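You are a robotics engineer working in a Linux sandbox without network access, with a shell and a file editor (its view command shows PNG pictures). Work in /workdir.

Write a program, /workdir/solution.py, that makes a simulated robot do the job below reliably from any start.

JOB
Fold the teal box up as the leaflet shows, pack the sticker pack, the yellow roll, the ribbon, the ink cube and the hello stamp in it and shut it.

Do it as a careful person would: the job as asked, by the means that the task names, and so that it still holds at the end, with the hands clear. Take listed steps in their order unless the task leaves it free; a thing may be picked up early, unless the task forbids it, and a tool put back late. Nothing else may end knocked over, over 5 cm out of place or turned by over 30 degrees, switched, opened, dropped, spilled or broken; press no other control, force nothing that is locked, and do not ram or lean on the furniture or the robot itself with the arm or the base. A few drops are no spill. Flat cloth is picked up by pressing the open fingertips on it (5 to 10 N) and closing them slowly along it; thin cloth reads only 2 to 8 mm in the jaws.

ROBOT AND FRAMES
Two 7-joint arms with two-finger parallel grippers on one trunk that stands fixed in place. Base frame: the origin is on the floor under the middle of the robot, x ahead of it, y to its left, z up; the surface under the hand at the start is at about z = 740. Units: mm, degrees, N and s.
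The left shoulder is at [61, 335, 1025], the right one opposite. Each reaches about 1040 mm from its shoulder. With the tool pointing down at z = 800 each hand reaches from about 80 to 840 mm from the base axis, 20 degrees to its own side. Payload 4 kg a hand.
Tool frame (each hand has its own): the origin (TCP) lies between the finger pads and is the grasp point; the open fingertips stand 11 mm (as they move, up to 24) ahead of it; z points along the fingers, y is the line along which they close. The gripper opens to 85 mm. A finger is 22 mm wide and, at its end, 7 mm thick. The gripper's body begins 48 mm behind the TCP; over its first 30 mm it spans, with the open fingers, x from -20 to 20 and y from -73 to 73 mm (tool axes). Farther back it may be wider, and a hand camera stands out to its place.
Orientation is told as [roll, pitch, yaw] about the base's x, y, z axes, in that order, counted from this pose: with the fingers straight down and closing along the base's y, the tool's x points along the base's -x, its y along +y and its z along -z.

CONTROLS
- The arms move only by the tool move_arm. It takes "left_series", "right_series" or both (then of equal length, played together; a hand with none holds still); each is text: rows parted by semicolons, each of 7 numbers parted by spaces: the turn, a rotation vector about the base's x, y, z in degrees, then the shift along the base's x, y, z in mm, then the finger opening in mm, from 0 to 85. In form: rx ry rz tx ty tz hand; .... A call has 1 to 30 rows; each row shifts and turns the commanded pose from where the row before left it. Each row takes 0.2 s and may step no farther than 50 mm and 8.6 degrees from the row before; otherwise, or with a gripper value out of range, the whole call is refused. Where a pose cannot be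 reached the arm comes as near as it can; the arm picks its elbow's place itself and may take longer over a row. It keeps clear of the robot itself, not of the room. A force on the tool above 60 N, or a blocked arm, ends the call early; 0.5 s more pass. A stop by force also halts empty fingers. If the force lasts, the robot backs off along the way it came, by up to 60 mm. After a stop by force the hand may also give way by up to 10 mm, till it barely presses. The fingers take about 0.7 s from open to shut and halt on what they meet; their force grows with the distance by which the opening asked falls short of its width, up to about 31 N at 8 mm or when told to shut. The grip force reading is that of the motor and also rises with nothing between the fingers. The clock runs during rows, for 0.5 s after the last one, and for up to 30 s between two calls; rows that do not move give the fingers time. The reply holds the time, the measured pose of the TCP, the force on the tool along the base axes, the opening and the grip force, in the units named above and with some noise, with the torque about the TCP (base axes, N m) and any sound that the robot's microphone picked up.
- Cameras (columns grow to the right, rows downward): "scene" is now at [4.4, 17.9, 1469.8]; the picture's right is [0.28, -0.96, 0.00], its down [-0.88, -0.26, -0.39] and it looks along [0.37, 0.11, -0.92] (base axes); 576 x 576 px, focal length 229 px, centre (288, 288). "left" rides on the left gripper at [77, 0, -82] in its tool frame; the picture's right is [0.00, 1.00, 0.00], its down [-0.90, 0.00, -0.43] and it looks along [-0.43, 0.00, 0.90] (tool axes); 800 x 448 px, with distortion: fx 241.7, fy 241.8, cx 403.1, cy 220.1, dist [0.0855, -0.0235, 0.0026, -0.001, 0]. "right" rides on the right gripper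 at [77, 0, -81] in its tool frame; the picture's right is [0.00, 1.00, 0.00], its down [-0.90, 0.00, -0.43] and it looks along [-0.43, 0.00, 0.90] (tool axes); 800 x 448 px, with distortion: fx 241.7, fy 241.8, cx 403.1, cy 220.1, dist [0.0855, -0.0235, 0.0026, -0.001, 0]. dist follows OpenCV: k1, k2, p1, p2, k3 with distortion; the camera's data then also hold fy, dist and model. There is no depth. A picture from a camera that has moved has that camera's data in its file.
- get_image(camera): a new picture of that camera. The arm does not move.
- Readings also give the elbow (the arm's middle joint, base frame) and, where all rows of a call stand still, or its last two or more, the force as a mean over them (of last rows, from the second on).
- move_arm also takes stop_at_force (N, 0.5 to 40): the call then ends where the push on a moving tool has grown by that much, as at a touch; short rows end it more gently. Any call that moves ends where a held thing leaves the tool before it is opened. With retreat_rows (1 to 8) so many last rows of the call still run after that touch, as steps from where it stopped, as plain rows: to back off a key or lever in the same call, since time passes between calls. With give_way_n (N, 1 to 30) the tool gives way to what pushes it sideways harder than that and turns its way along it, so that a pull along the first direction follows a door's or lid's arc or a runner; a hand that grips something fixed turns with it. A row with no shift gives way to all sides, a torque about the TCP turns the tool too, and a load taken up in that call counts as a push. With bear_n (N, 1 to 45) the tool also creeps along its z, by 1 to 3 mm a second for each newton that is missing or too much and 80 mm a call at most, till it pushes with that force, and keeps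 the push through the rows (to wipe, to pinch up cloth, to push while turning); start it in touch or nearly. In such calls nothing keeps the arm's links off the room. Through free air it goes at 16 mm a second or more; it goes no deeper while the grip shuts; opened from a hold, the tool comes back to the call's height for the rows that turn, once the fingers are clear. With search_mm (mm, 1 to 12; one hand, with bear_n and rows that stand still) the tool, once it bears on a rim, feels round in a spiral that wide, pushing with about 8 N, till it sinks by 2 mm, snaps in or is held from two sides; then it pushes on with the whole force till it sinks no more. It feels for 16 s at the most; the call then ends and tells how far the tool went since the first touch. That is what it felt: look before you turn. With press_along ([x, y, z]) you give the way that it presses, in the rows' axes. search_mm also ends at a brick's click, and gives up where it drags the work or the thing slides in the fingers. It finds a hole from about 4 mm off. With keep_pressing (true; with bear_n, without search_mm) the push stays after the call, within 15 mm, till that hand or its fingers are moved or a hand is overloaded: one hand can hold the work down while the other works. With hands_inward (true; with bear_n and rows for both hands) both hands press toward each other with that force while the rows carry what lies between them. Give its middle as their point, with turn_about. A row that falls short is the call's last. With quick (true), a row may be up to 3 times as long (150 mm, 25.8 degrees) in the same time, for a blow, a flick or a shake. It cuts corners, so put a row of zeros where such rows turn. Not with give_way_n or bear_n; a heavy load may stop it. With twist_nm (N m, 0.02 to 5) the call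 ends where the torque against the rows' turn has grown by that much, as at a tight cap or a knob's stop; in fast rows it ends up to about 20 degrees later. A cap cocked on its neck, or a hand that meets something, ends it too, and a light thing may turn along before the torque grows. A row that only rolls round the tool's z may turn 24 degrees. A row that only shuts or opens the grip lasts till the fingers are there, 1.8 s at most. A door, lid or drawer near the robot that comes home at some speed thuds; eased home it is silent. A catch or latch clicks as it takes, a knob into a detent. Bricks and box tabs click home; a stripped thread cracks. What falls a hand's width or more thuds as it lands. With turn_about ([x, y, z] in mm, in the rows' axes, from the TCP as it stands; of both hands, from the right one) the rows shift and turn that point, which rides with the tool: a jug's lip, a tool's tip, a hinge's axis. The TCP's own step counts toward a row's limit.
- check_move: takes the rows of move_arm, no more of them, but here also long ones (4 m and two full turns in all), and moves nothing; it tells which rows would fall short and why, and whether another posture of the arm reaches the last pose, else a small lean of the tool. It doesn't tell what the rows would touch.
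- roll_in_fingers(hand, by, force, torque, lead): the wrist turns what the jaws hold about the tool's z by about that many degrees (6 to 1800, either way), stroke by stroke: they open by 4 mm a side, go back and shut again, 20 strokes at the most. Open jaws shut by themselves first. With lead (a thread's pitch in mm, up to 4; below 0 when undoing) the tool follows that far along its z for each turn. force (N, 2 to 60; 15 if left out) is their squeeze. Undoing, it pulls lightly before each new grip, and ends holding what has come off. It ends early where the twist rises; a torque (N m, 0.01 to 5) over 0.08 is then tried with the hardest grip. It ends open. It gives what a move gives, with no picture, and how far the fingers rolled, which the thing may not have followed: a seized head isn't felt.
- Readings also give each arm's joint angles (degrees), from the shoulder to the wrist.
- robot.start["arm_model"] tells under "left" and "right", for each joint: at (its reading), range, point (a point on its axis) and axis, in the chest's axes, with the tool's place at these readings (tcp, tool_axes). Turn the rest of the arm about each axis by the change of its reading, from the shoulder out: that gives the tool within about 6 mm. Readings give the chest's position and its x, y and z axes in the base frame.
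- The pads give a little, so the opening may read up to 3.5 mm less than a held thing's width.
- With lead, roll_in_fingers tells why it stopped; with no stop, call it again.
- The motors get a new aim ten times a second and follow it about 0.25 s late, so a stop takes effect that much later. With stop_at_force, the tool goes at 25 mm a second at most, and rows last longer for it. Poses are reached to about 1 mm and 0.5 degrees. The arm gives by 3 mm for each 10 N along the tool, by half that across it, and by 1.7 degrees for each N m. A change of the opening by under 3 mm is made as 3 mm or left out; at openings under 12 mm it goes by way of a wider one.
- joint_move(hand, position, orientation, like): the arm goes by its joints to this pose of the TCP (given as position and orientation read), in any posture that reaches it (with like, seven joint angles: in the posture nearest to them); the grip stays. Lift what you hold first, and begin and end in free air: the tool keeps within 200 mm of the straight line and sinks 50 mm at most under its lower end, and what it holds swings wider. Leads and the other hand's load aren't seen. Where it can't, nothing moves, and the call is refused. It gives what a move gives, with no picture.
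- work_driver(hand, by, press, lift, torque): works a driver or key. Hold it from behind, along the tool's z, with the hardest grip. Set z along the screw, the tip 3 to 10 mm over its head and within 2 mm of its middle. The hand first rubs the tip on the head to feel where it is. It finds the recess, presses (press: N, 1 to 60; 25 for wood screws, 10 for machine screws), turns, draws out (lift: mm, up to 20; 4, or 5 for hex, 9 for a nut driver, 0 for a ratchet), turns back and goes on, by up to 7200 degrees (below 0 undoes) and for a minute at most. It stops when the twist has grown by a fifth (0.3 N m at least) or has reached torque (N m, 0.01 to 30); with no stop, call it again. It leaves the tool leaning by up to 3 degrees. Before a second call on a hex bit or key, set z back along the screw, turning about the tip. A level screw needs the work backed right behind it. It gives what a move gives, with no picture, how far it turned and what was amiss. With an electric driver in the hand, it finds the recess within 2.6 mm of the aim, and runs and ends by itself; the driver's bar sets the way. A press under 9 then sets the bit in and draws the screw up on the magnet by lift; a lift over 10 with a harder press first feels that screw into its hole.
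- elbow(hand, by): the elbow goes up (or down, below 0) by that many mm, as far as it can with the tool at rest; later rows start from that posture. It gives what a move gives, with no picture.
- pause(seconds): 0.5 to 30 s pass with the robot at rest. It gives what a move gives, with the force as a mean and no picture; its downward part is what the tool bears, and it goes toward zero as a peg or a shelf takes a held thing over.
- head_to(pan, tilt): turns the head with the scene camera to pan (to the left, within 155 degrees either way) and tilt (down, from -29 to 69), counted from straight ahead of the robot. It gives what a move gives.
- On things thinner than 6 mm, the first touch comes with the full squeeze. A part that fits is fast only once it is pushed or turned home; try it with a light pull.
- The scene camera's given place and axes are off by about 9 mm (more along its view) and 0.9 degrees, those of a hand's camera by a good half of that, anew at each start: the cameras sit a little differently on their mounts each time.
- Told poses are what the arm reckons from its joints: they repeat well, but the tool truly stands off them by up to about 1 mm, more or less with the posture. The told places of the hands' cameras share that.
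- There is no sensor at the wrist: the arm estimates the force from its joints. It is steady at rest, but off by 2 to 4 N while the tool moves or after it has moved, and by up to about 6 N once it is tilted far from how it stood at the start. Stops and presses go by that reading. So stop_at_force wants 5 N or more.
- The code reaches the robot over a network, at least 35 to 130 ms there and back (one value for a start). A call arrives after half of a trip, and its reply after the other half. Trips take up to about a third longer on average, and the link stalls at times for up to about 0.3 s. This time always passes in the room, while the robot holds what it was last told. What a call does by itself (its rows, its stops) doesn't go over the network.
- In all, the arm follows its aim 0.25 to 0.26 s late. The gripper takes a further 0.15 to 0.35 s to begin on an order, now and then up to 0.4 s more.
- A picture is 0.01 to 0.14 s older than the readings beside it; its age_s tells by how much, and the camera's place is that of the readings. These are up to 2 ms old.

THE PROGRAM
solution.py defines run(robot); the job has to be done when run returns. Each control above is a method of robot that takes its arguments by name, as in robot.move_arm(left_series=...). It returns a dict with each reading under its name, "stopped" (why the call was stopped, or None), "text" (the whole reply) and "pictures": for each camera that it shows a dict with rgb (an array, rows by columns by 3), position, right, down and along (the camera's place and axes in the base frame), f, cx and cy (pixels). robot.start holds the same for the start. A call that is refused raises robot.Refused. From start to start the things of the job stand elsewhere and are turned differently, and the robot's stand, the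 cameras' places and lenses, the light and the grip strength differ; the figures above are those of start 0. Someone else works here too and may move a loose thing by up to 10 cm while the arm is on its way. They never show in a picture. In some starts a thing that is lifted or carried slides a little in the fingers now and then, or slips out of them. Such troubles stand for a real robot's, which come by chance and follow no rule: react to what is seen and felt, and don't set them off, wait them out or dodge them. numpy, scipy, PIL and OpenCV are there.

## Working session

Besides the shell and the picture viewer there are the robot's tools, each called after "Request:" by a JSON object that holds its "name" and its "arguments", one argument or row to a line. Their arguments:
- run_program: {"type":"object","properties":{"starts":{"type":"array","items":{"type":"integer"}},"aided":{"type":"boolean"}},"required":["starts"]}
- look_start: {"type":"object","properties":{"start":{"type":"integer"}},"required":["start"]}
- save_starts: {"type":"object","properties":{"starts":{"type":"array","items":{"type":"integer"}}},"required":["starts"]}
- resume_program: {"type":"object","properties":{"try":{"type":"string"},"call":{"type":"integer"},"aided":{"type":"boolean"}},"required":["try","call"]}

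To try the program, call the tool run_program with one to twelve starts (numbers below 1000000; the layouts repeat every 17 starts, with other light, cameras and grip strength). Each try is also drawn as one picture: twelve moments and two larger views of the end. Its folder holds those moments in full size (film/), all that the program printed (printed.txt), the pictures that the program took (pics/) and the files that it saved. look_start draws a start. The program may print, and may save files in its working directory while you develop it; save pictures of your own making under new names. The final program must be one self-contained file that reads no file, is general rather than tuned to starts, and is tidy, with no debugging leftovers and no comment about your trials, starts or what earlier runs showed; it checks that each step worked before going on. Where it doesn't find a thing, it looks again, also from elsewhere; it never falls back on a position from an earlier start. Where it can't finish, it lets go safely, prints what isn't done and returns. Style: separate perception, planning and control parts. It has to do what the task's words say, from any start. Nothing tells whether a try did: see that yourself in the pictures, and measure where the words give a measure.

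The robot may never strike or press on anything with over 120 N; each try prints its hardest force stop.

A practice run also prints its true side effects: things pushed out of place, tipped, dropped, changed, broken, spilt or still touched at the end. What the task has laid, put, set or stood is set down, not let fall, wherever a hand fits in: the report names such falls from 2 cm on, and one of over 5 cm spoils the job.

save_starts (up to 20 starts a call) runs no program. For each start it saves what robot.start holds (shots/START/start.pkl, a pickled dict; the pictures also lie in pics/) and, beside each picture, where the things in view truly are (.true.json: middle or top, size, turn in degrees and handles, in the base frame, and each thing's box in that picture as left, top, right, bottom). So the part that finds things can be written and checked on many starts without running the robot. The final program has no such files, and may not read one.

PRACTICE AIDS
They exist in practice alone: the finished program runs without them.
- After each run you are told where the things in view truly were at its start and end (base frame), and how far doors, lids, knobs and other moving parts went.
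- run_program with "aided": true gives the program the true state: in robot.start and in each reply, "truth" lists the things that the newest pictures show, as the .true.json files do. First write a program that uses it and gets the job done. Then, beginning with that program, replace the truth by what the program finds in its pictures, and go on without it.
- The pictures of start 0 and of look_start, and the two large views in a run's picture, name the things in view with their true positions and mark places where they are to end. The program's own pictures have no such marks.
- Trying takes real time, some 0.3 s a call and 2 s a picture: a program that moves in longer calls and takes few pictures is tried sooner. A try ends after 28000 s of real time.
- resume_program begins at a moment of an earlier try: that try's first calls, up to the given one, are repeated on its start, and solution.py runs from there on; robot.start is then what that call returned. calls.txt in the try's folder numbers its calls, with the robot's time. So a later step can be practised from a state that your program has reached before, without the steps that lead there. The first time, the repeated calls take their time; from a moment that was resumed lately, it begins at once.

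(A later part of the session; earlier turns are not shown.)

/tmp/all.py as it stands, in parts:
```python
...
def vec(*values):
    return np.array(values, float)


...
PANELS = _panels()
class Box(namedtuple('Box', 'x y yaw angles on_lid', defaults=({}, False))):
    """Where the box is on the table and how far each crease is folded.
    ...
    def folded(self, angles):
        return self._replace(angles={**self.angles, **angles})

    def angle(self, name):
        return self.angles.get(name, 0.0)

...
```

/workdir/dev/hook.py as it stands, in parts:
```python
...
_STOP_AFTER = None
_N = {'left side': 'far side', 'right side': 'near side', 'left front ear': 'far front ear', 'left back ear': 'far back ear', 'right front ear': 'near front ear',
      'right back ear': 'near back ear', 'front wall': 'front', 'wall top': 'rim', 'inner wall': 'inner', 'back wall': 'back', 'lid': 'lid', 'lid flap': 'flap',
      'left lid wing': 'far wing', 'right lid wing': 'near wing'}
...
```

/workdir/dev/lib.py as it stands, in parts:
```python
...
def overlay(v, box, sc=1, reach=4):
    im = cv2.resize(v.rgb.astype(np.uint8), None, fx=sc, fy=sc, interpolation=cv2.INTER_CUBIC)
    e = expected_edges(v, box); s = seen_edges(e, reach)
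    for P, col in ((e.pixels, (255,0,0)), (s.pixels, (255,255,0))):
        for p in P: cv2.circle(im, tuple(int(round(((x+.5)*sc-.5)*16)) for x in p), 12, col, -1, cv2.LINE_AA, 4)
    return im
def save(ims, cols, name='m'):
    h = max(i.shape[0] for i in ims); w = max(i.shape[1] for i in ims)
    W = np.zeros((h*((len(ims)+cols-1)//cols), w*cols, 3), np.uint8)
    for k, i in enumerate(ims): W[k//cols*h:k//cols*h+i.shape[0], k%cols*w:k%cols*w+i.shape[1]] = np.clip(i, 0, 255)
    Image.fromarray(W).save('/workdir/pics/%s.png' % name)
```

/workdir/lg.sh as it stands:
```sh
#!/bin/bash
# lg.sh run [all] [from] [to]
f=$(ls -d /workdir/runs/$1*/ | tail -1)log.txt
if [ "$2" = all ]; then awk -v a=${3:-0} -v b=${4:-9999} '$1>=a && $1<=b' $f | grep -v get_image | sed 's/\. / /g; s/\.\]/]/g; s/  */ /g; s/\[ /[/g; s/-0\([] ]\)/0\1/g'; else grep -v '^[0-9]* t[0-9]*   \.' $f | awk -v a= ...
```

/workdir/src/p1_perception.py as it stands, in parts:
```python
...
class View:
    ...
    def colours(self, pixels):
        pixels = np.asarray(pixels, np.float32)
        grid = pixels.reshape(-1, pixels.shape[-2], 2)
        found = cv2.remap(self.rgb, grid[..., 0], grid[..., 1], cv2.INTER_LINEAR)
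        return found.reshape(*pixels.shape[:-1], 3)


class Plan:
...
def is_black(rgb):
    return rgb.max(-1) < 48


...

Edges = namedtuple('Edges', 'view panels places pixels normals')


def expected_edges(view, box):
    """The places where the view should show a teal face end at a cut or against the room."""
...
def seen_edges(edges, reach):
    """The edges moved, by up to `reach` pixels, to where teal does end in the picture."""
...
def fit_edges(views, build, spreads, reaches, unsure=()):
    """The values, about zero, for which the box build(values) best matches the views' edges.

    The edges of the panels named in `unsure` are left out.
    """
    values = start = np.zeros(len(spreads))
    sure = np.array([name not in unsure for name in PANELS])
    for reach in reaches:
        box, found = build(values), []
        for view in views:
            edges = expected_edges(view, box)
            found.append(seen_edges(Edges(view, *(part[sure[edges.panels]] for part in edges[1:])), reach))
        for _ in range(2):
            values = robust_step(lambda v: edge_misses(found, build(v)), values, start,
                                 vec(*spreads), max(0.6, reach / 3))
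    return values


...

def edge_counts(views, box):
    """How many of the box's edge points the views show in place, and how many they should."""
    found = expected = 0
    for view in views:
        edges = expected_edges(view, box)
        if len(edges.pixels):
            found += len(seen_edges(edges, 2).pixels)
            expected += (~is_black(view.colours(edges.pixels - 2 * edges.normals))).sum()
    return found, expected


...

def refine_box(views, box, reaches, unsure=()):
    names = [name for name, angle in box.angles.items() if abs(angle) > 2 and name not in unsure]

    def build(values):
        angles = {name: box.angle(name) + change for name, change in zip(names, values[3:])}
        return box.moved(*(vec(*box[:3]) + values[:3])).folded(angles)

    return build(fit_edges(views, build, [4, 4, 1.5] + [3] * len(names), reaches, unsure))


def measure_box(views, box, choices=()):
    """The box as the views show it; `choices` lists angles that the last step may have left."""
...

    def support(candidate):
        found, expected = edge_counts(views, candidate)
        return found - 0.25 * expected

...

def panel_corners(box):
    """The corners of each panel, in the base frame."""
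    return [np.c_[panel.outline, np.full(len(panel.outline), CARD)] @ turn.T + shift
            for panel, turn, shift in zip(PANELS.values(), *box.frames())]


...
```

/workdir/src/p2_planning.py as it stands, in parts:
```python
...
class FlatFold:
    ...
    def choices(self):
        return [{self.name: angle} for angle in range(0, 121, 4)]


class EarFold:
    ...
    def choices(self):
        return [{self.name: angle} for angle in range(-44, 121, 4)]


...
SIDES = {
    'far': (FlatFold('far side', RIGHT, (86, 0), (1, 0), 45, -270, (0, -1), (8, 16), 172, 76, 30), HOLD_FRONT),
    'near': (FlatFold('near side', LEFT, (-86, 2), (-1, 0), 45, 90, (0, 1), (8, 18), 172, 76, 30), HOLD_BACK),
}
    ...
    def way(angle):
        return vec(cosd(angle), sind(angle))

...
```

View /workdir/start0/pics/000_scene.png

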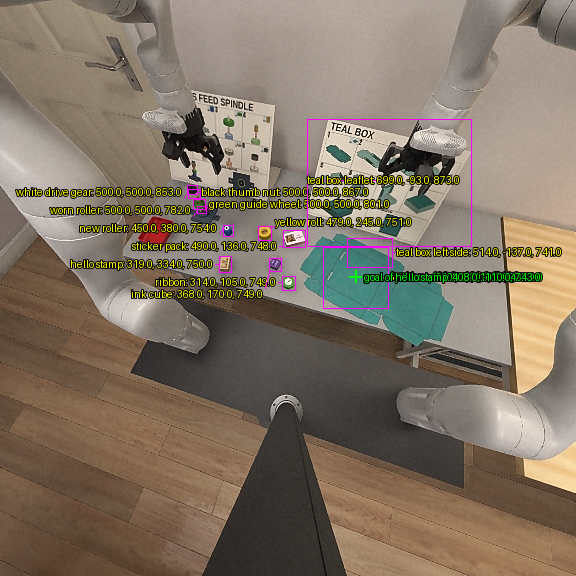

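View /workdir/pics/l.png

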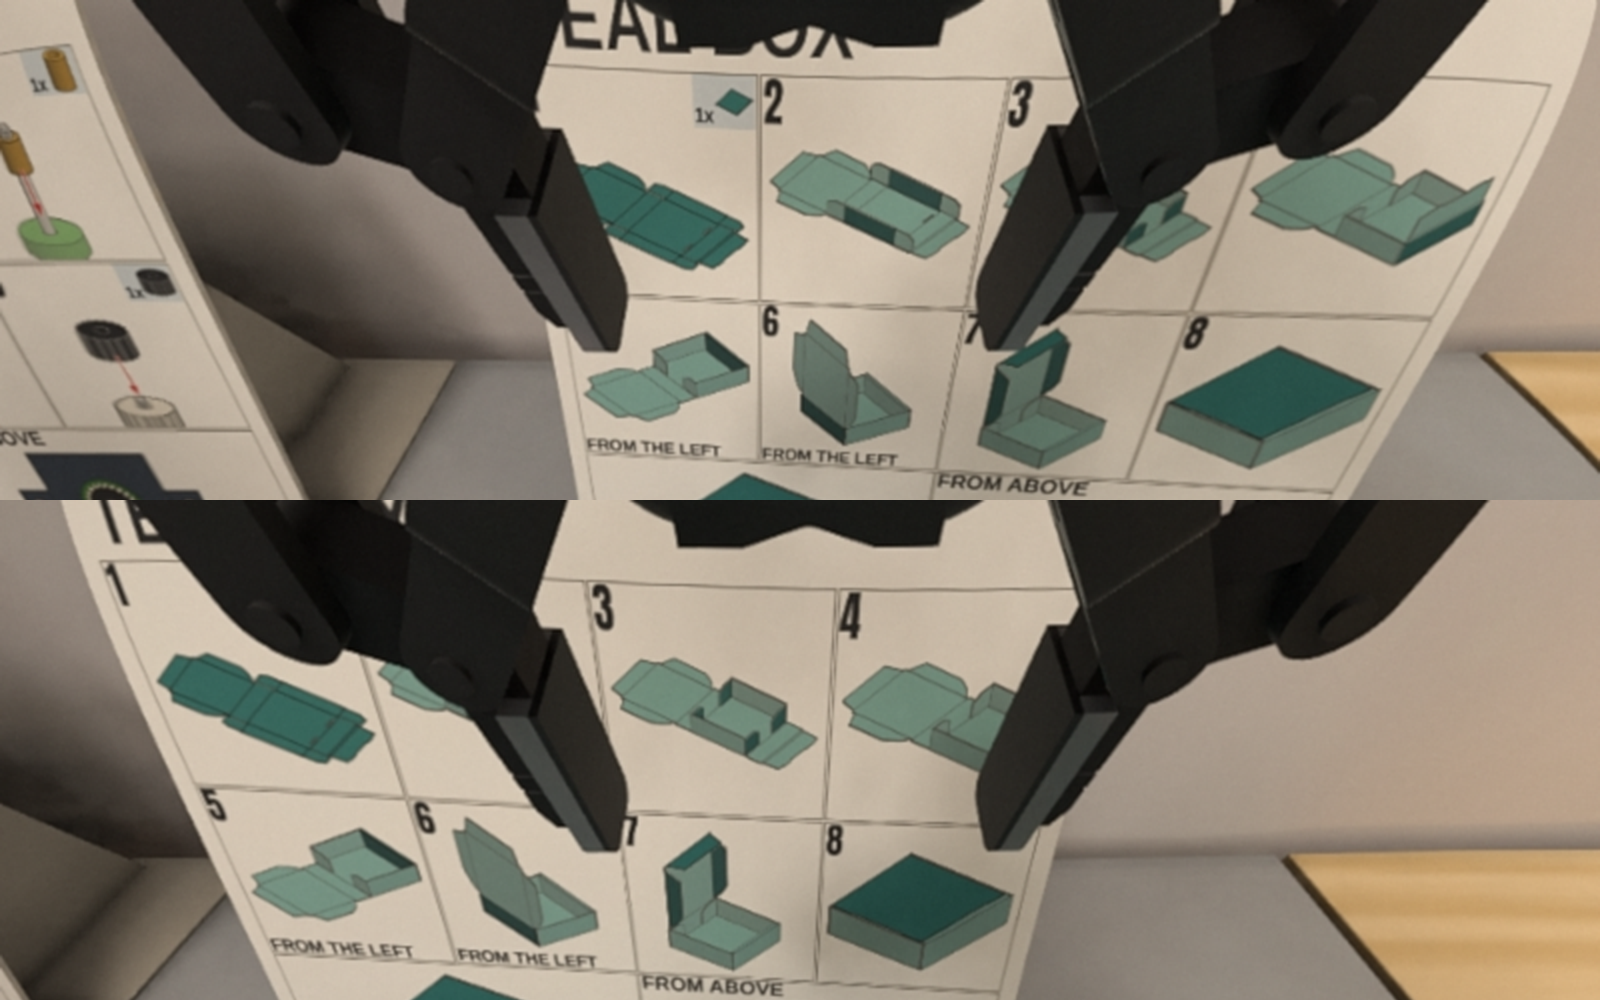

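```bash
cd /workdir && for s in 14 0 4 10 6; do echo "== $s"; ./lg.sh 043_start$s | tail -n +3 | cut -c1-230; done
```

```text
== 14
11 t16 ===== 1 the sides
14 t24 M 0.87 0.86 all 0.89 [492.9 -213.8 -0.8] err [-0.1 -0.8 0.2]
20 t33 M 0.84 all 0.84 [493.3 -213.9 -0.8] err [0.3 -0.9 0.2]
32 t62 M 0.61 0.76 all 0.72 [494.5 -214.2 -1.4] err [-0.5 -1.2 -0.4] ns 76/86 nfe 0/-30 nbe 0/-30
42 t80 M 0.88 0.96 all 0.95 [451.9 -241.1 -0.4] err [-0.1 -1.1 -0.4] ns 85/86 nfe -29/-30 nbe -31/-30
45 t85 M 0.87 0.90 all 0.91 [451.9 -240.7 -0.4] err [-0.1 -0.7 -0.4] ns 86/86 nfe -31/-30 nbe -29/-30
53 t96 M 0.91 all 0.91 [452.5 -241.7 -0.5] err [-0.5 -0.7 -0.5] ns 86/86 nfe -31/-30 nbe -32/-30
65 t124 M 0.83 0.52 all 0.69 [451. -241.7 -1.3] err [-0. 0.3 -0.3] fs 83/84 ns 86/86 ffe 0/-19 fbe 0/-19 nfe -31/-30 nbe -29/-30
65 t124 ===== 2 the ears
72 t139 M 0.83 0.85 all 0.88 [451.2 -242.6 -1.2] err [0.2 -0.6 -0.2] fs 83/76 ns 86/86 ffe -28/-19 fbe 93/88 nfe -31/-30 nbe -30/-30
79 t156 M 0.62 0.89 all 0.76 [450.9 -242.6 -1.4] err [-0.1 -0.6 -0.4] fs 78/76 ns 85/81 ffe -28/-19 fbe 90/88 nfe -31/-30 nbe 92/89
84 t166 M 0.67 0.86 all 0.81 [448. -235.6 -0.9] err [0. 0.4 0.1] fs 76/76 ns 81/81 ffe -28/-19 fbe 89/88 nfe -31/-30 nbe 90/89
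90 t174 M 0.76 all 0.76 [448.9 -235.3 -1.1] err [0.9 0.7 -0.1] fs 77/76 ns 81/81 ffe -27/-19 fbe 91/88 nfe -31/-30 nbe 90/89
95 t184 M 0.95 0.72 all 0.89 [448.3 -235.9 -1.1] err [0.3 0.1 -0.1] fs 78/77 ns 82/81 ffe 83/84 fbe 90/88 nfe -31/-30 nbe 90/89
102 t201 M 0.93 0.65 all 0.88 [448.1 -236. -1. ] err [0.1 0. 0. ] fs 78/77 ns 81/81 ffe 85/84 fbe 89/88 nfe 84/86 nbe 90/89
102 t201 ===== 3 the front wall
116 t238 M 0.96 0.66 all 0.89 [448.2 -237. -1.1] err [0.2 -1. -0.1] fs 84/84 ns 87/86 ffe 84/84 fbe 90/88 nfe 84/86 nbe 91/89 front 37/36 rim 51/47 inner 13/9
135 t276 M 0.96 1.31 all 1.14 [448.4 -236.5 -1.1] err [-0.6 0.5 -0.1] fs 89/89 ns 90/89 ffe 83/90 fbe 88/88 nfe 83/90 nbe 89/89 front 90/89 rim 80/82 inner 97/97
135 t276 ===== 4 the back wall
140 t288 M 0.86 0.81 all 0.87 [445.9 -235.7 -1.1] err [-0.1 0.3 -0.1] fs 89/89 ns 90/89 ffe 83/90 fbe 89/88 nfe 83/90 nbe 91/89 front 87/89 rim 80/82 inner 97/97
146 t296 M 0.89 all 0.89 [445.9 -235.4 -1.1] err [-0.1 0.6 -0.1] fs 89/89 ns 90/89 ffe 83/90 fbe 89/88 nfe 83/90 nbe 91/89 front 88/89 rim 80/82 inner 97/97
153 t313 M 0.90 0.36 all 0.86 [446.1 -236.2 -1. ] err [-0.3 -0.9 -0. ] fs 90/89 ns 90/89 ffe 83/90 fbe 90/87 nfe 83/90 nbe 91/88 front 87/89 rim 80/82 inner 97/97 back 40/39
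153 t313 ===== 5 the wings and the flap
159 t328 M 0.78 0.92 all 0.89 [445.6 -237. -1. ] err [-0.7 -0.1 0. ] fs 87/89 ns 90/89 ffe 83/90 fbe 87/87 nfe 83/90 nbe 88/88 front 87/89 rim 80/82 inner 97/97 back 38/39
166 t340 !! folding the near wing: stopped in row 4 (left hand): the arm was blocked (hand on something outside); the commanded pose is now the measured one
171 t347 M 0.70 0.87 all 0.83 [447.2 -237.9 -1.2] err [-0.2 -1.1 -0.2] fs 89/89 ns 89/89 ffe 83/90 fbe 88/87 nfe 83/90 nbe 91/88 front 89/89 rim 81/82 inner 97/97 back 39/39 nw -0/0
174 t353 M 0.76 0.98 all 0.90 [446.5 -238.7 -1. ] err [-0.8 -0.3 0. ] fs 87/89 ns 90/89 ffe 83/90 fbe 87/87 nfe 83/90 nbe 88/88 front 89/89 rim 81/82 inner 97/97 back 37/39 nw -0/0
181 t364 !! folding the near wing: stopped in row 4 (left hand): the arm was blocked (hand on something outside); the commanded pose is now the measured one
186 t371 M 0.70 0.87 all 0.83 [448.4 -239.8 -1.2] err [-0. -0.8 -0.2] fs 89/89 ns 89/89 ffe 83/90 fbe 88/87 nfe 83/90 nbe 90/88 front 89/89 rim 81/82 inner 97/97 back 39/39 nw 0/0
189 t377 M 0.82 0.97 all 0.93 [448.4 -240.1 -1.2] err [0. 0. -0.2] fs 88/89 ns 90/89 ffe 83/90 fbe 87/87 nfe 83/90 nbe 88/88 front 89/89 rim 81/82 inner 97/97 back 38/39 nw 0/0
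196 t389 !! folding the near wing: stopped in row 4 (left hand): the arm was blocked (hand on something outside); the commanded pose is now the measured one
201 t397 M 0.70 0.86 all 0.82 [449.1 -241.2 -1.2] err [-0.3 -1. -0.2] fs 89/89 ns 89/89 ffe 83/90 fbe 89/87 nfe 83/90 nbe 90/88 front 88/89 rim 82/82 inner 97/97 back 39/39 nw 0/0
204 t403 M 0.79 0.95 all 0.90 [448.9 -241.8 -1.1] err [-0.5 -0.5 -0.1] fs 88/89 ns 90/89 ffe 83/90 fbe 87/87 nfe 83/90 nbe 88/88 front 88/89 rim 82/82 inner 97/97 back 37/39 nw 0/0
211 t415 !! folding the near wing: stopped in row 3 (left hand): the arm was blocked (hand on something outside); the commanded pose is now the measured one
216 t421 M 0.70 0.87 all 0.83 [449.8 -242.7 -1.2] err [-0.6 -0.4 -0.2] fs 89/89 ns 89/89 ffe 83/90 fbe 89/87 nfe 83/90 nbe 91/88 front 88/89 rim 82/82 inner 97/97 back 39/39 nw 0/0
216 t421 !! Stopped at the wings and the flap folding the near wing did not work
== 0
10 t12 ===== 1 the sides
13 t20 M 0.92 0.86 all 0.92 [408.3 -108.7 -15.5] err [-0.7 0.3 -0.5]
20 t29 M 0.85 all 0.85 [408.1 -109.3 -15.5] err [-0.9 -0.3 -0.5]
32 t56 M 0.77 0.53 all 0.65 [407.2 -108.4 -16.1] err [0.2 0.6 -0.1] fs 84/84 ffe 0/-26 fbe 0/-26
42 t76 M 0.86 0.84 all 0.87 [411.7 -246.5 -0.2] err [-0.3 -0.5 -0.2] fs 85/84 ffe -25/-26 fbe -28/-26
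45 t80 M 0.92 0.85 all 0.90 [411.9 -246.2 -0.2] err [-0.1 -0.2 -0.2] fs 85/84 ffe -24/-26 fbe -26/-26
50 t86 M 0.89 all 0.89 [412.1 -246.3 -0.2] err [0.1 -0.3 -0.2] fs 85/84 ffe -27/-26 fbe -26/-26
62 t115 M 0.48 0.82 all 0.66 [414.6 -247.2 -1. ] err [-0.4 -1.2 -0. ] fs 84/84 ns 85/83 ffe -25/-26 fbe -28/-26 nfe 0/-19 nbe 0/-19
62 t115 ===== 2 the ears
67 t124 M 0.83 0.62 all 0.76 [414.5 -246.5 -1. ] err [-0.5 -0.5 -0. ] fs 84/84 ns 84/83 ffe -24/-25 fbe -27/-26 nfe -25/-19 nbe -25/-19
75 t135 M 0.68 all 0.68 [414.9 -246.9 -1.2] err [-0.1 0.1 -0.2] fs 84/84 ns 84/83 ffe -24/-25 fbe -26/-26 nfe -21/-19 nbe -22/-19
80 t146 M 0.87 0.87 all 0.90 [414.9 -247.3 -1.1] err [-0.1 -0.3 -0.1] fs 80/79 ns 84/83 ffe -24/-25 fbe 92/90 nfe -20/-19 nbe -19/-19
87 t162 M 0.74 0.77 all 0.79 [414.7 -247.3 -1.3] err [-0.3 0.7 -0.3] fs 81/79 ns 83/76 ffe -24/-25 fbe 92/90 nfe -19/-19 nbe 92/88
92 t172 M 0.65 0.88 all 0.81 [413.6 -242.3 -0.9] err [-0.4 0.7 0.1] fs 80/79 ns 77/76 ffe -27/-25 fbe 91/90 nfe -20/-19 nbe 88/88
99 t181 M 0.90 all 0.90 [414.8 -242.1 -1.1] err [0.8 0.9 -0.1] fs 80/79 ns 77/76 ffe -26/-25 fbe 91/90 nfe -20/-19 nbe 88/88
104 t192 M 0.85 0.81 all 0.86 [413.7 -242.5 -1. ] err [-0.3 0.5 -0. ] fs 79/78 ns 78/76 ffe 83/85 fbe 92/90 nfe -20/-19 nbe 88/88
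111 t209 M 0.70 0.65 all 0.71 [414.3 -243.1 -0.8] err [0.3 -1.1 0.2] fs 79/78 ns 80/78 ffe 80/85 fbe 93/90 nfe 83/85 nbe 90/88
111 t209 ===== 3 the front wall
124 t244 M 0.98 0.75 all 0.94 [413.6 -243.2 -1. ] err [-0.4 -0.2 -0. ] fs 85/85 ns 85/84 ffe 83/85 fbe 93/90 nfe 83/126 nbe 89/88 front 36/40 rim 43/8 inner 16/48
142 t280 M 0.84 0.80 all 0.87 [412.6 -239.7 -0.7] err [-1.4 0.3 0.3] fs 85/85 ns 86/84 ffe 83/85 fbe 91/90 nfe 83/88 nbe 87/87 front 50/52 rim 50/29 inner 56/74
156 t313 M 0.89 1.29 all 1.06 [413.1 -240.5 -0.8] err [-0.9 0.5 0.2] fs 85/85 ns 85/84 ffe 84/89 fbe 91/90 nfe 83/85 nbe 87/87 front 51/52 rim 50/29 inner 56/74
171 t343 M 0.92 1.29 all 1.09 [413.3 -240.3 -0.9] err [-0.7 -0.3 0.1] fs 85/85 ns 85/84 ffe 84/90 fbe 91/90 nfe 83/85 nbe 87/87 front 51/53 rim 50/30 inner 56/74
185 t371 M 0.89 1.23 all 1.05 [413.8 -241.8 -1.2] err [-1.2 0.2 -0.2] fs 85/85 ns 85/84 ffe 84/90 fbe 91/90 nfe 83/85 nbe 87/87 front 51/53 rim 50/31 inner 57/74
185 t371 !! Stopped at the front wall locking the front wall did not work
== 4
11 t17 ===== 1 the sides
14 t24 M 0.88 0.72 all 0.84 [334.5 -244.1 -5.2] err [0.5 1.9 0.8]
21 t34 M 0.73 all 0.73 [335. -246. -5.6] err [1. -0. 0.4]
33 t61 M 0.82 0.48 all 0.70 [332.7 -245.2 -5.9] err [-0.3 0.8 0.1] fs 83/85 ffe 0/-25 fbe 0/-25
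43 t80 M 0.94 0.94 all 0.97 [382. -260.2 0.3] err [-0. 0.8 0.3] fs 84/85 ffe -25/-25 fbe -28/-25
46 t85 M 0.93 0.85 all 0.91 [381.8 -259.3 0.3] err [-0.2 1.7 0.3] fs 85/85 ffe -26/-25 fbe -26/-25
52 t93 M 0.87 all 0.87 [381.9 -258.6 0.3] err [-0.1 2.4 0.3] fs 85/85 ffe -27/-25 fbe -26/-25
64 t122 M 0.66 0.84 all 0.78 [383.2 -259.7 -0.3] err [0.2 1.3 -0.3] fs 85/85 ns 84/84 ffe -25/-25 fbe -26/-25 nfe 0/-25 nbe 0/-25
64 t122 ===== 2 the ears
69 t131 M 1.04 0.72 all 0.96 [381.8 -259.3 -0.2] err [0.8 1.7 0.8] fs 84/85 ns 85/84 ffe -28/-25 fbe -26/-25 nfe -26/-25 nbe -25/-25
77 t142 M 0.88 all 0.88 [381.2 -262.2 -0.1] err [-0.8 -0.2 0.9] fs 83/85 ns 86/84 ffe -28/-25 fbe -25/-25 nfe -25/-25 nbe -27/-25
82 t154 M 0.87 1.01 all 0.98 [381.7 -262.3 -0.4] err [-0.3 -0.3 0.6] fs 79/79 ns 85/84 ffe -28/-25 fbe 93/90 nfe -25/-25 nbe -25/-25
89 t171 M 0.62 1.05 all 0.82 [381.6 -262.4 -0.4] err [-0.4 -0.4 0.6] fs 79/79 ns 83/79 ffe -28/-25 fbe 92/90 nfe -24/-25 nbe 92/88
94 t181 M 0.96 0.94 all 0.98 [381.5 -256.3 -0.4] err [0.5 0.7 -0.4] fs 79/79 ns 79/79 ffe -27/-25 fbe 91/90 nfe -27/-25 nbe 88/88
99 t189 M 0.89 all 0.89 [381.5 -256.2 -0.5] err [0.5 0.8 -0.5] fs 79/79 ns 79/79 ffe -27/-25 fbe 93/90 nfe -27/-25 nbe 88/88
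104 t200 M 0.87 0.94 all 0.95 [381.5 -256.4 -0.1] err [0.5 0.6 -0.1] fs 78/78 ns 80/79 ffe 83/85 fbe 91/90 nfe -26/-25 nbe 88/88
111 t217 M 0.83 1.14 all 0.99 [381.7 -255.9 -0.1] err [0.7 1.1 -0.1] fs 79/78 ns 79/80 ffe 83/85 fbe 90/90 nfe 84/85 nbe 88/88
111 t217 ===== 3 the front wall
125 t256 M 1.40 1.28 all 1.44 [382.1 -256.7 -0.1] err [0.1 0.3 -0.1] fs 85/85 ns 86/85 ffe 83/116 fbe 91/90 nfe 83/85 nbe 90/88 front 29/29 rim 41/49 inner 14/11
139 t285 M 1.53 1.20 all 1.53 [382.3 -257.9 -0.2] err [0.3 1.1 -0.2] fs 85/85 ns 85/85 ffe 82/85 fbe 91/90 nfe 85/85 nbe 90/88 front 40/3 rim 40/82 inner 57/2
156 t318 M 1.07 1.00 all 1.12 [382.7 -257.4 -0.3] err [0.7 0.6 -0.3] fs 81/80 ns 80/80 ffe 83/85 fbe 91/90 nfe 85/85 nbe 90/88 front 37/18 rim 52/94 inner 57/2
173 t352 M 0.94 1.13 all 1.05 [382.7 -256.9 -0.2] err [-0.3 1.1 -0.2] fs 79/79 ns 79/79 ffe 85/85 fbe 90/90 nfe 84/85 nbe 89/88 front 37/18 rim 52/94 inner 58/2
190 t385 M 0.94 1.02 all 1.02 [382.7 -256.7 -0.2] err [-0.3 1.3 -0.2] fs 79/79 ns 79/79 ffe 85/85 fbe 90/90 nfe 84/85 nbe 90/88 front 37/18 rim 52/94 inner 58/2
190 t385 !! Stopped at the front wall locking the front wall did not work
== 10
10 t12 ===== 1 the sides
13 t20 M 0.78 0.61 all 0.73 [502.2 -100.9 -33.2] err [-1.8 -0.9 -0.2]
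20 t29 M 0.90 all 0.90 [505.1 -99.2 -33. ] err [1.1 0.8 0. ]
32 t57 M 0.49 0.72 all 0.66 [503.4 -99.2 -33.2] err [0.4 0.8 0.8] fs 120/83 ffe 0/-14 fbe 0/-14
42 t77 M 0.59 0.30 all 0.45 [452. -241.2 0.2] err [-1. 0.8 0.2] fs 123/83 ffe -28/-14 fbe -28/-14
45 t82 M 0.67 0.42 all 0.55 [451.6 -241.1 0.3] err [-1.4 0.9 0.3] fs 124/83 ffe -27/-14 fbe -29/-14
51 t90 M 0.72 all 0.72 [451.7 -241.4 0.2] err [-1.3 0.6 0.2] fs 125/83 ffe -27/-14 fbe -29/-14
63 t118 M 0.33 0.28 all 0.31 [453.4 -242. 0. ] err [0.4 -0. 0. ] fs 125/83 ns 75/85 ffe -27/-14 fbe -29/-14 nfe 0/-30 nbe 0/-30
71 t138 M 0.58 0.29 all 0.46 [453.8 -241.8 -0.2] err [0.8 0.2 0.8] fs 124/83 ns 92/93 ffe -26/-14 fbe -29/-14 nfe 0/-39 nbe 0/-39
71 t138 ===== 2 the ears
76 t147 M 0.56 0.56 all 0.57 [451.4 -242.3 -0.3] err [0.4 -0.3 0.7] fs 124/83 ns 91/93 ffe -26/-14 fbe -29/-14 nfe -28/-39 nbe -29/-39
84 t158 M 0.55 all 0.55 [451.8 -242. -0.3] err [0.8 -0. 0.7] fs 124/83 ns 92/93 ffe -26/-14 fbe -30/-14 nfe -28/-39 nbe -29/-39
89 t170 M 0.64 0.54 all 0.61 [450.7 -241.7 -0.1] err [-0.3 1.3 0.9] fs 123/73 ns 93/93 ffe -27/-14 fbe 0/88 nfe -28/-39 nbe -30/-39
96 t185 M 0.64 0.57 all 0.62 [450.8 -241.9 -0.1] err [-0.2 1.1 0.9] fs 122/72 ns 93/92 ffe -27/-14 fbe 0/92 nfe -28/-39 nbe -31/-39
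103 t202 M 0.64 0.57 all 0.62 [450.8 -242. -0.1] err [-0.2 1. 0.9] fs 121/72 ns 93/92 ffe -27/-14 fbe 0/95 nfe -28/-39 nbe -33/-39
110 t218 M 0.76 0.63 all 0.72 [450.7 -242.3 -0. ] err [-0.3 0.7 1. ] fs 120/72 ns 92/92 ffe -27/-14 fbe 0/97 nfe -28/-39 nbe -40/-39
110 t218 !! Stopped at the ears folding the far back ear did not work
== 6
11 t16 ===== 1 the sides
14 t25 M 0.93 0.82 all 0.91 [419.8 -297.9 -10.7] err [-0.2 0.1 0.3]
22 t36 M 0.83 all 0.83 [420.7 -298. -11.1] err [-0.3 1. -0.1]
33 t63 M 0.83 0.53 all 0.70 [420.4 -294.9 -11.1] err [0.4 4.1 -0.1] fs 56/86 ffe 0/-33 fbe 0/-33
41 t83 M 0.78 0.72 all 0.78 [420.8 -294.5 -11.1] err [0.8 4.5 -0.1] fs 119/93 ffe 0/-39 fbe 0/-39
51 t102 M 0.60 0.65 all 0.64 [454. -306.3 0.1] err [-1. 0.7 0.1] fs 123/90 ffe -29/-39 fbe -28/-39
54 t107 M 0.76 0.55 all 0.66 [453.8 -306. 0. ] err [-1.2 1. 0. ] fs 122/90 ffe -29/-39 fbe -28/-39
60 t115 M 0.76 all 0.76 [453.7 -306. 0. ] err [-1.3 1. 0. ] fs 122/90 ffe -29/-39 fbe -28/-39
72 t144 M 0.38 0.42 all 0.42 [455.8 -307.3 -0.5] err [-0.2 -0.3 0.5] fs 122/90 ns 12/84 ffe -29/-39 fbe -28/-39 nfe 0/-20 nbe 0/-20
80 t163 M 1.00 0.40 all 0.66 [456. -307.1 -0.5] err [-0. -0.1 0.5] fs 121/90 ns 91/91 ffe -28/-39 fbe -28/-39 nfe 0/-36 nbe 0/-36
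80 t163 ===== 2 the ears
85 t172 M 0.78 0.86 all 0.84 [453.9 -307. -0.4] err [-0.1 0. 0.6] fs 120/90 ns 91/91 ffe -28/-39 fbe -28/-39 nfe -30/-36 nbe -27/-36
93 t184 M 0.84 all 0.84 [454.6 -307.4 -0.6] err [-0.4 0.6 0.4] fs 120/90 ns 91/91 ffe -28/-39 fbe -28/-39 nfe -30/-36 nbe -27/-36
98 t195 M 0.37 1.03 all 0.66 [454.3 -307.6 -0.6] err [-0.7 1.4 0.4] fs 120/82 ns 92/91 ffe -28/-39 fbe 76/92 nfe -30/-36 nbe -29/-36
105 t212 M 0.45 1.16 all 0.76 [454.6 -308.1 -0.6] err [-0.4 0.9 0.4] fs 120/82 ns 92/91 ffe -28/-39 fbe 104/97 nfe -30/-36 nbe -32/-36
112 t229 M 0.28 0.68 all 0.43 [456.5 -308.2 0. ] err [-0.5 0.8 0. ] fs 119/83 ns 92/82 ffe -28/-39 fbe 104/97 nfe -30/-36 nbe 103/93
117 t242 M 0.39 0.53 all 0.48 [453.3 -301.4 -0.1] err [0.3 0.6 -0.1] fs 119/83 ns 93/82 ffe -29/-39 fbe 104/97 nfe -32/-35 nbe 101/93
123 t250 M 0.34 all 0.34 [453.1 -301.5 -0.1] err [0.1 0.5 -0.1] fs 119/83 ns 93/82 ffe -29/-39 fbe 104/97 nfe -32/-35 nbe 101/93
128 t261 M 0.45 0.54 all 0.50 [453.3 -301.7 0.1] err [0.3 0.3 0.1] fs 119/85 ns 94/82 ffe 100/88 fbe 104/97 nfe -34/-35 nbe 101/93
135 t278 M 0.74 0.44 all 0.70 [452.9 -301.7 0.3] err [-0.1 0.3 0.3] fs 119/85 ns 94/85 ffe 100/88 fbe 104/97 nfe 88/86 nbe 101/93
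135 t278 ===== 3 the front wall
148 t315 M 1.42 1.25 all 1.48 [453.4 -301.2 0. ] err [-0.6 1.8 0. ] fs 119/90 ns 91/90 ffe 101/93 fbe 104/97 nfe 86/86 nbe 100/93 front 29/33 rim 51/8 inner 13/53
162 t344 M 1.10 1.32 all 1.21 [452.5 -300.6 0.3] err [-1.5 0.4 0.3] fs 118/91 ns 92/91 ffe 101/88 fbe 104/96 nfe 87/89 nbe 100/93 front 45/48 rim 51/31 inner 35/54
176 t373 M 0.88 1.08 all 0.96 [451.7 -299. 0.5] err [-1.3 -0. 0.5] fs 118/91 ns 92/91 ffe 101/89 fbe 104/96 nfe 88/88 nbe 98/93 front 47/49 rim 39/18 inner 55/72
193 t407 M 0.99 0.04 all 0.81 [452.1 -300.2 0.2] err [-0.9 0.8 0.2] fs 118/92 ns 93/92 ffe 101/92 fbe 104/96 nfe 88/88 nbe 97/93 front 48/49 rim 52/44 inner 58/72
209 t439 M 1.04 0.00 all 0.96 [452.8 -304.3 0.3] err [-2.2 0.7 0.3] fs 119/92 ns 93/90 ffe 101/88 fbe 104/96 nfe 88/87 nbe 96/93 front 42/38 rim 52/74 inner 58/21
209 t439 !! Stopped at the front wall locking the front wall did not work
```

```bash
cd /workdir && python3 - <<'EOF'
import re
p='src/p1_perception.py'; s=open(p).read()
old=s[s.index('def edge_counts'):s.index('def refine_box')]
new='''def edge_counts(views, box, reach=2):
    """How many of the box's edge points the views show in place, and how many they should."""
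    found = expected = 0
    for view in views:
        edges = expected_edges(view, box)
        if len(edges.pixels):
            edges = edges.only(~is_black(view.colours(edges.pixels - 2 * edges.normals)))
            found += len(seen_edges(edges, reach).pixels)
            expected += len(edges.pixels)
    return found, expected


def agreement(views, box):
    found, expected = edge_counts(views, box)
    return found / (expected + 15)


'''
s=s.replace(old,new)
s=s.replace('''Edges = namedtuple('Edges', 'view panels places pixels normals')
''','''class Edges(namedtuple('Edges', 'view panels places pixels normals')):
    """Points on the box's edges: their places on the blank and in a view, and their outward way."""

    def only(self, chosen):
        return Edges(self.view, *(part[chosen] for part in self[1:]))
''')
s=s.replace('''found.append(seen_edges(Edges(view, *(part[sure[edges.panels]] for part in edges[1:])), reach))''','''found.append(seen_edges(edges.only(sure[edges.panels]), reach))''')
old=s[s.index('    def support(candidate):'):s.index('def panel_corners')]
new='''    def support(candidate, reach=2):
        found, expected = edge_counts(views, candidate, reach)
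        return found - 0.35 * expected

    box = refine_box(views, box, (12, 7, 4), unsure)
    candidates = sorted([box.folded(angles) for angles in choices] or [box], key=lambda b: -support(b, 3))
    return max([refine_box(views, candidate, (5, 3, 2)) for candidate in candidates[:4]], key=support)


'''
s=s.replace(old,new)
open(p,'w').write(s)
p='src/p2_planning.py'; s=open(p).read()
s=s.replace('''        return [{self.name: angle} for angle in range(0, 121, 4)]

''','''        """Where it may come to rest; a side's ears are bent outward on the way."""
        ears = [name for name, panel in PANELS.items() if panel.parent == self.name]
        return [{self.name: angle, **dict.fromkeys(ears, bend)} for angle in range(0, 113, 4)
                for bend in ((-14, -25, -36) if ears and angle > 60 else (0,))]

''',1)
open(p,'w').write(s)
EOF
cat > /tmp/t_scan.py <<'EOF'
exec(open('/workdir/dev/lib.py').read())
def load(run, call, cams=2):
    d='/workdir/runs/%s/' % run
    lines=open(d+'log.txt').read().split('\n')
    fs=sorted(f for f in glob.glob(d+'pics/*.png') if not f.split('/')[-1].startswith('000'))
    ks=[int(l.split()[-1]) for l in lines if 'get_image' in l and call-cams<int(l.split()[0])<=call]
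    st=pickle.load(open(d+'state1.pkl','rb'))[2]
    m=[l for l in lines if l.startswith('%d t' % call) and ' M ' in l][0]
    pos=[float(x) for x in re.search(r'\[(.*?)\]', m).group(1).split()]
    return [view(fs[k-1], st['mounts']) for k in ks], pos, m
for run, call, side, prev in (('043_start10',32,'far',None),('043_start10',63,'near',(83,-14)),('043_start6',33,'far',None),('043_start6',41,'far',None),('043_start6',72,'near',(90,-39)),('043_start6',80,'near',(90,-39)),('043_start14',32,'near',None),('043_start14',65,'far',(86,-30)),('043_start0',32,'far',None),('043_start0',62,'near',(84,-26)),('043_start4',33,'far',None),('043_start4',64,'near',(85,-25))):
    vs,pos,m=load(run,call); b=Box(pos[0]+1,pos[1]-1,pos[2])
    o='near' if side=='far' else 'far'
    if prev: b=b.folded({o+' side':prev[0],o+' front ear':prev[1],o+' back ear':prev[1]})
    t=time.process_time(); r=measure_box(vs,b,SIDES[side][0].choices())
    print(run,call,'%.1fs'%(time.process_time()-t),'%.2f'%agreement(vs,r),vec(*r[:3])-pos,[round(r.angle(side+k)) for k in (' side',' front ear',' back ear')], re.findall(side[0]+r'(?:s|fe) \S+/(\S+)',m))
EOF
OMP_NUM_THREADS=1 python3 /tmp/t_scan.py; ./lg.sh 043_start14 all 116 135; ./lg.sh 043_start0 all 124 142
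```

```text
043_start10 32 4.6s 0.80 [-1.08 -0.21 -0.39] [81, -14, -12] ['83', '-14']
043_start10 63 4.8s 0.77 [-0.1  -0.08 -0.16] [85, -29, -25] ['85', '-30']
043_start6 33 4.8s 0.67 [ 0.15  0.23 -0.01] [80, -26, -26] ['86', '-33']
043_start6 41 5.1s 0.76 [-0.36 -1.34 -0.05] [92, -40, -37] ['93', '-39']
043_start6 72 4.5s 0.75 [ 0.15 -0.02 -0.03] [71, -16, -14] ['84', '-20']
043_start6 80 4.9s 0.84 [ 0.01  0.06 -0.05] [90, -34, -37] ['91', '-36']
043_start14 32 4.4s 0.69 [-0.04  0.03  0.01] [84, -29, -26] ['86', '-30']
043_start14 65 4.7s 0.73 [0.05 0.01 0.07] [83, -18, -19] ['84', '-19']
043_start0 32 5.2s 0.82 [-0.04  0.02 -0.05] [84, -24, -27] ['84', '-26']
043_start0 62 5.2s 0.67 [-0.05 -0.09 -0.02] [83, -18, -14] ['83', '-19']
043_start4 33 5.4s 0.68 [ 0.11 -0.1  -0.08] [83, -26, -26] ['85', '-25']
043_start4 64 5.4s 0.80 [-0.02 -0.01 -0.01] [76, -25, -25] ['84', '-25']
116 t238 M 0.96 0.66 all 0.89 [448.2 -237 -1.1] err [0.2 -1 -0.1] fs 84/84 ns 87/86 ffe 84/84 fbe 90/88 nfe 84/86 nbe 91/89 front 37/36 rim 51/47 inner 13/9
117 t245 travel 1382 l [0 172 126] F[0 0 0] w48.4 r [1 -58 23] F[-1 -4 34] w0.0 
118 t247 act 1553 l [0 173 67] F[-1 0 1] w48.4 r [1 -58 23] F[-1 -3 34] w0.0 
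119 t251 act 1554 l [0 69 56] F[0 1 4] w45.6 r [1 -58 23] F[-1 -3 34] w0.0 
120 t252 act 1556 l [0 64 51] F[-2 5 7] w40.0 r [1 -58 23] F[-1 -3 34] w0.0 
121 t254 act 1556 l [0 66 45] F[-1 5 8] w36.0 r [1 -58 23] F[-1 -3 34] w0.0 
122 t256 act 1556 l [0 69 36] F[-1 3 4] w29.6 r [1 -58 23] F[-1 -3 34] w0.0 
123 t258 act 1556 l [-1 70 30] F[0 2 1] w26.4 r [1 -59 24] F[-1 -3 3] w0.0 stopped in row 3 (left hand): the held thing left the tool; the commanded pose is now the measured one 
124 t259 act 1556 l [-1 71 31] F[-1 4 0] w23.2 r [1 -59 23] F[-2 -7 40] w0.0 
125 t261 act 1558 l [-1 73 34] F[-1 1 0] w20.8 r [1 -60 25] F[-3 -3 5] w0.0 stopped in row 2 (left hand): the held thing left the tool; the commanded pose is now the measured one 
126 t262 act 1558 l [0 73 34] F[0 -1 1] w20.4 r [1 -60 23] F[-2 -6 41] w0.0 
127 t264 act 1558 l [0 77 35] F[-2 -1 4] w11.6 r [1 -59 23] F[-2 -6 40] w0.0 
128 t266 act 1558 l [0 78 35] F[1 -6 4] w9.2 r [1 -59 23] F[-2 -6 41] w0.0 
129 t269 act 1560 l [-1 78 35] F[0 -1 1] w22.0 r [1 -59 23] F[-2 -5 41] w0.0 
130 t270 act 1561 l [0 82 85] F[0 1 0] w22.0 r [1 -59 23] F[-2 -5 40] w0.0 
131 t272 act 1564 l [0 69 84] F[-1 1 2] w0.0 r [1 -59 23] F[-2 -5 41] w0.0 
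132 t274 act 1565 l [1 68 67] F[-1 0 7] w0.0 r [1 -59 23] F[-2 -5 40] w0.0 heard: click, click 
133 t276 act 1566 l [0 71 125] F[0 1 0] w0.0 r [1 -59 23] F[-2 -5 40] w0.0 
135 t276 M 0.96 1.31 all 1.14 [448.4 -236.5 -1.1] err [-0.6 0.5 -0.1] fs 89/89 ns 90/89 ffe 83/90 fbe 88/88 nfe 83/90 nbe 89/89 front 90/89 rim 80/82 inner 97/97
135 t276 ===== 4 the back wall
124 t244 M 0.98 0.75 all 0.94 [413.6 -243.2 -1 ] err [-0.4 -0.2 0 ] fs 85/85 ns 85/84 ffe 83/85 fbe 93/90 nfe 83/126 nbe 89/88 front 36/40 rim 43/8 inner 16/48
125 t251 travel 1382 l [0 173 125] F[-1 -1 1] w48.4 r [1 -58 24] F[-1 0 34] w0.0 
126 t253 act 1553 l [0 173 66] F[0 1 0] w48.4 r [1 -58 24] F[0 0 34] w0.0 
127 t257 act 1554 l [0 69 56] F[0 0 2] w44.8 r [1 -58 24] F[-1 0 34] w0.0 
128 t259 act 1556 l [0 63 51] F[0 1 2] w42.0 r [1 -58 24] F[0 0 34] w0.0 
129 t261 act 1556 l [0 66 43] F[0 0 4] w37.5 r [1 -58 24] F[-1 0 34] w0.0 
130 t262 act 1556 l [0 67 37] F[0 -1 -2] w35.6 r [1 -59 25] F[-2 1 3] w0.0 stopped in row 4 (left hand): the held thing left the tool; the commanded pose is now the measured one 
131 t263 act 1556 l [0 67 36] F[0 -3 1] w34.7 r [1 -59 24] F[0 -1 39] w0.0 
132 t264 act 1556 l [0 68 34] F[0 -5 2] w32.8 r [1 -59 24] F[0 -1 40] w0.0 
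133 t267 act 1558 l [0 71 30] F[4 -12 -2] w28.8 r [1 -58 24] F[-1 1 40] w0.0 
134 t269 act 1558 l [-1 76 29] F[1 -7 -2] w20.4 r [0 -56 24] F[-1 3 40] w0.0 
135 t271 act 1558 l [-1 82 29] F[1 -6 -2] w9.5 r [0 -56 24] F[-1 3 40] w0.0 
136 t274 act 1560 l [-2 82 30] F[0 -2 1] w22.4 r [0 -56 24] F[-1 3 40] w0.0 
137 t275 act 1561 l [0 83 85] F[0 1 0] w22.1 r [0 -56 24] F[0 3 39] w0.0 
138 t276 act 1564 l [0 70 85] F[0 2 0] w0.0 r [0 -56 24] F[-1 3 40] w0.0 
139 t278 act 1565 l [0 67 71] F[-1 -1 12] w0.0 r [0 -56 24] F[0 3 39] w0.0 
140 t280 act 1566 l [0 71 126] F[-2 -1 -2] w0.0 r [0 -56 24] F[-1 3 40] w0.0 
142 t280 M 0.84 0.80 all 0.87 [412.6 -239.7 -0.7] err [-1.4 0.3 0.3] fs 85/85 ns 86/84 ffe 83/85 fbe 91/90 nfe 83/88 nbe 87/87 front 50/52 rim 50/29 inner 56/74
```

```bash
cd /workdir && cat >> /tmp/t_scan.py <<'EOF'
EOF
sed -n '1,10p' /tmp/t_scan.py > /tmp/t_scan2.py; cat >> /tmp/t_scan2.py <<'EOF'
vs,pos,m=load('043_start6',72); b=Box(*pos).folded({'far side':90,'far front ear':-39,'far back ear':-39})
ims=[]
for a,e in ((71,-15),(84,-20)):
    bb=b.folded({'near side':a,'near front ear':e,'near back ear':e}); print(edge_counts(vs,bb), [edge_counts([v],bb) for v in vs])
    ims+=[overlay(v,bb,1,2) for v in vs]
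save(ims,2)
EOF
python3 /tmp/t_scan2.py
```

```text
(226, 285) [(104, 131), (122, 154)]
(228, 315) [(103, 157), (125, 158)]
```

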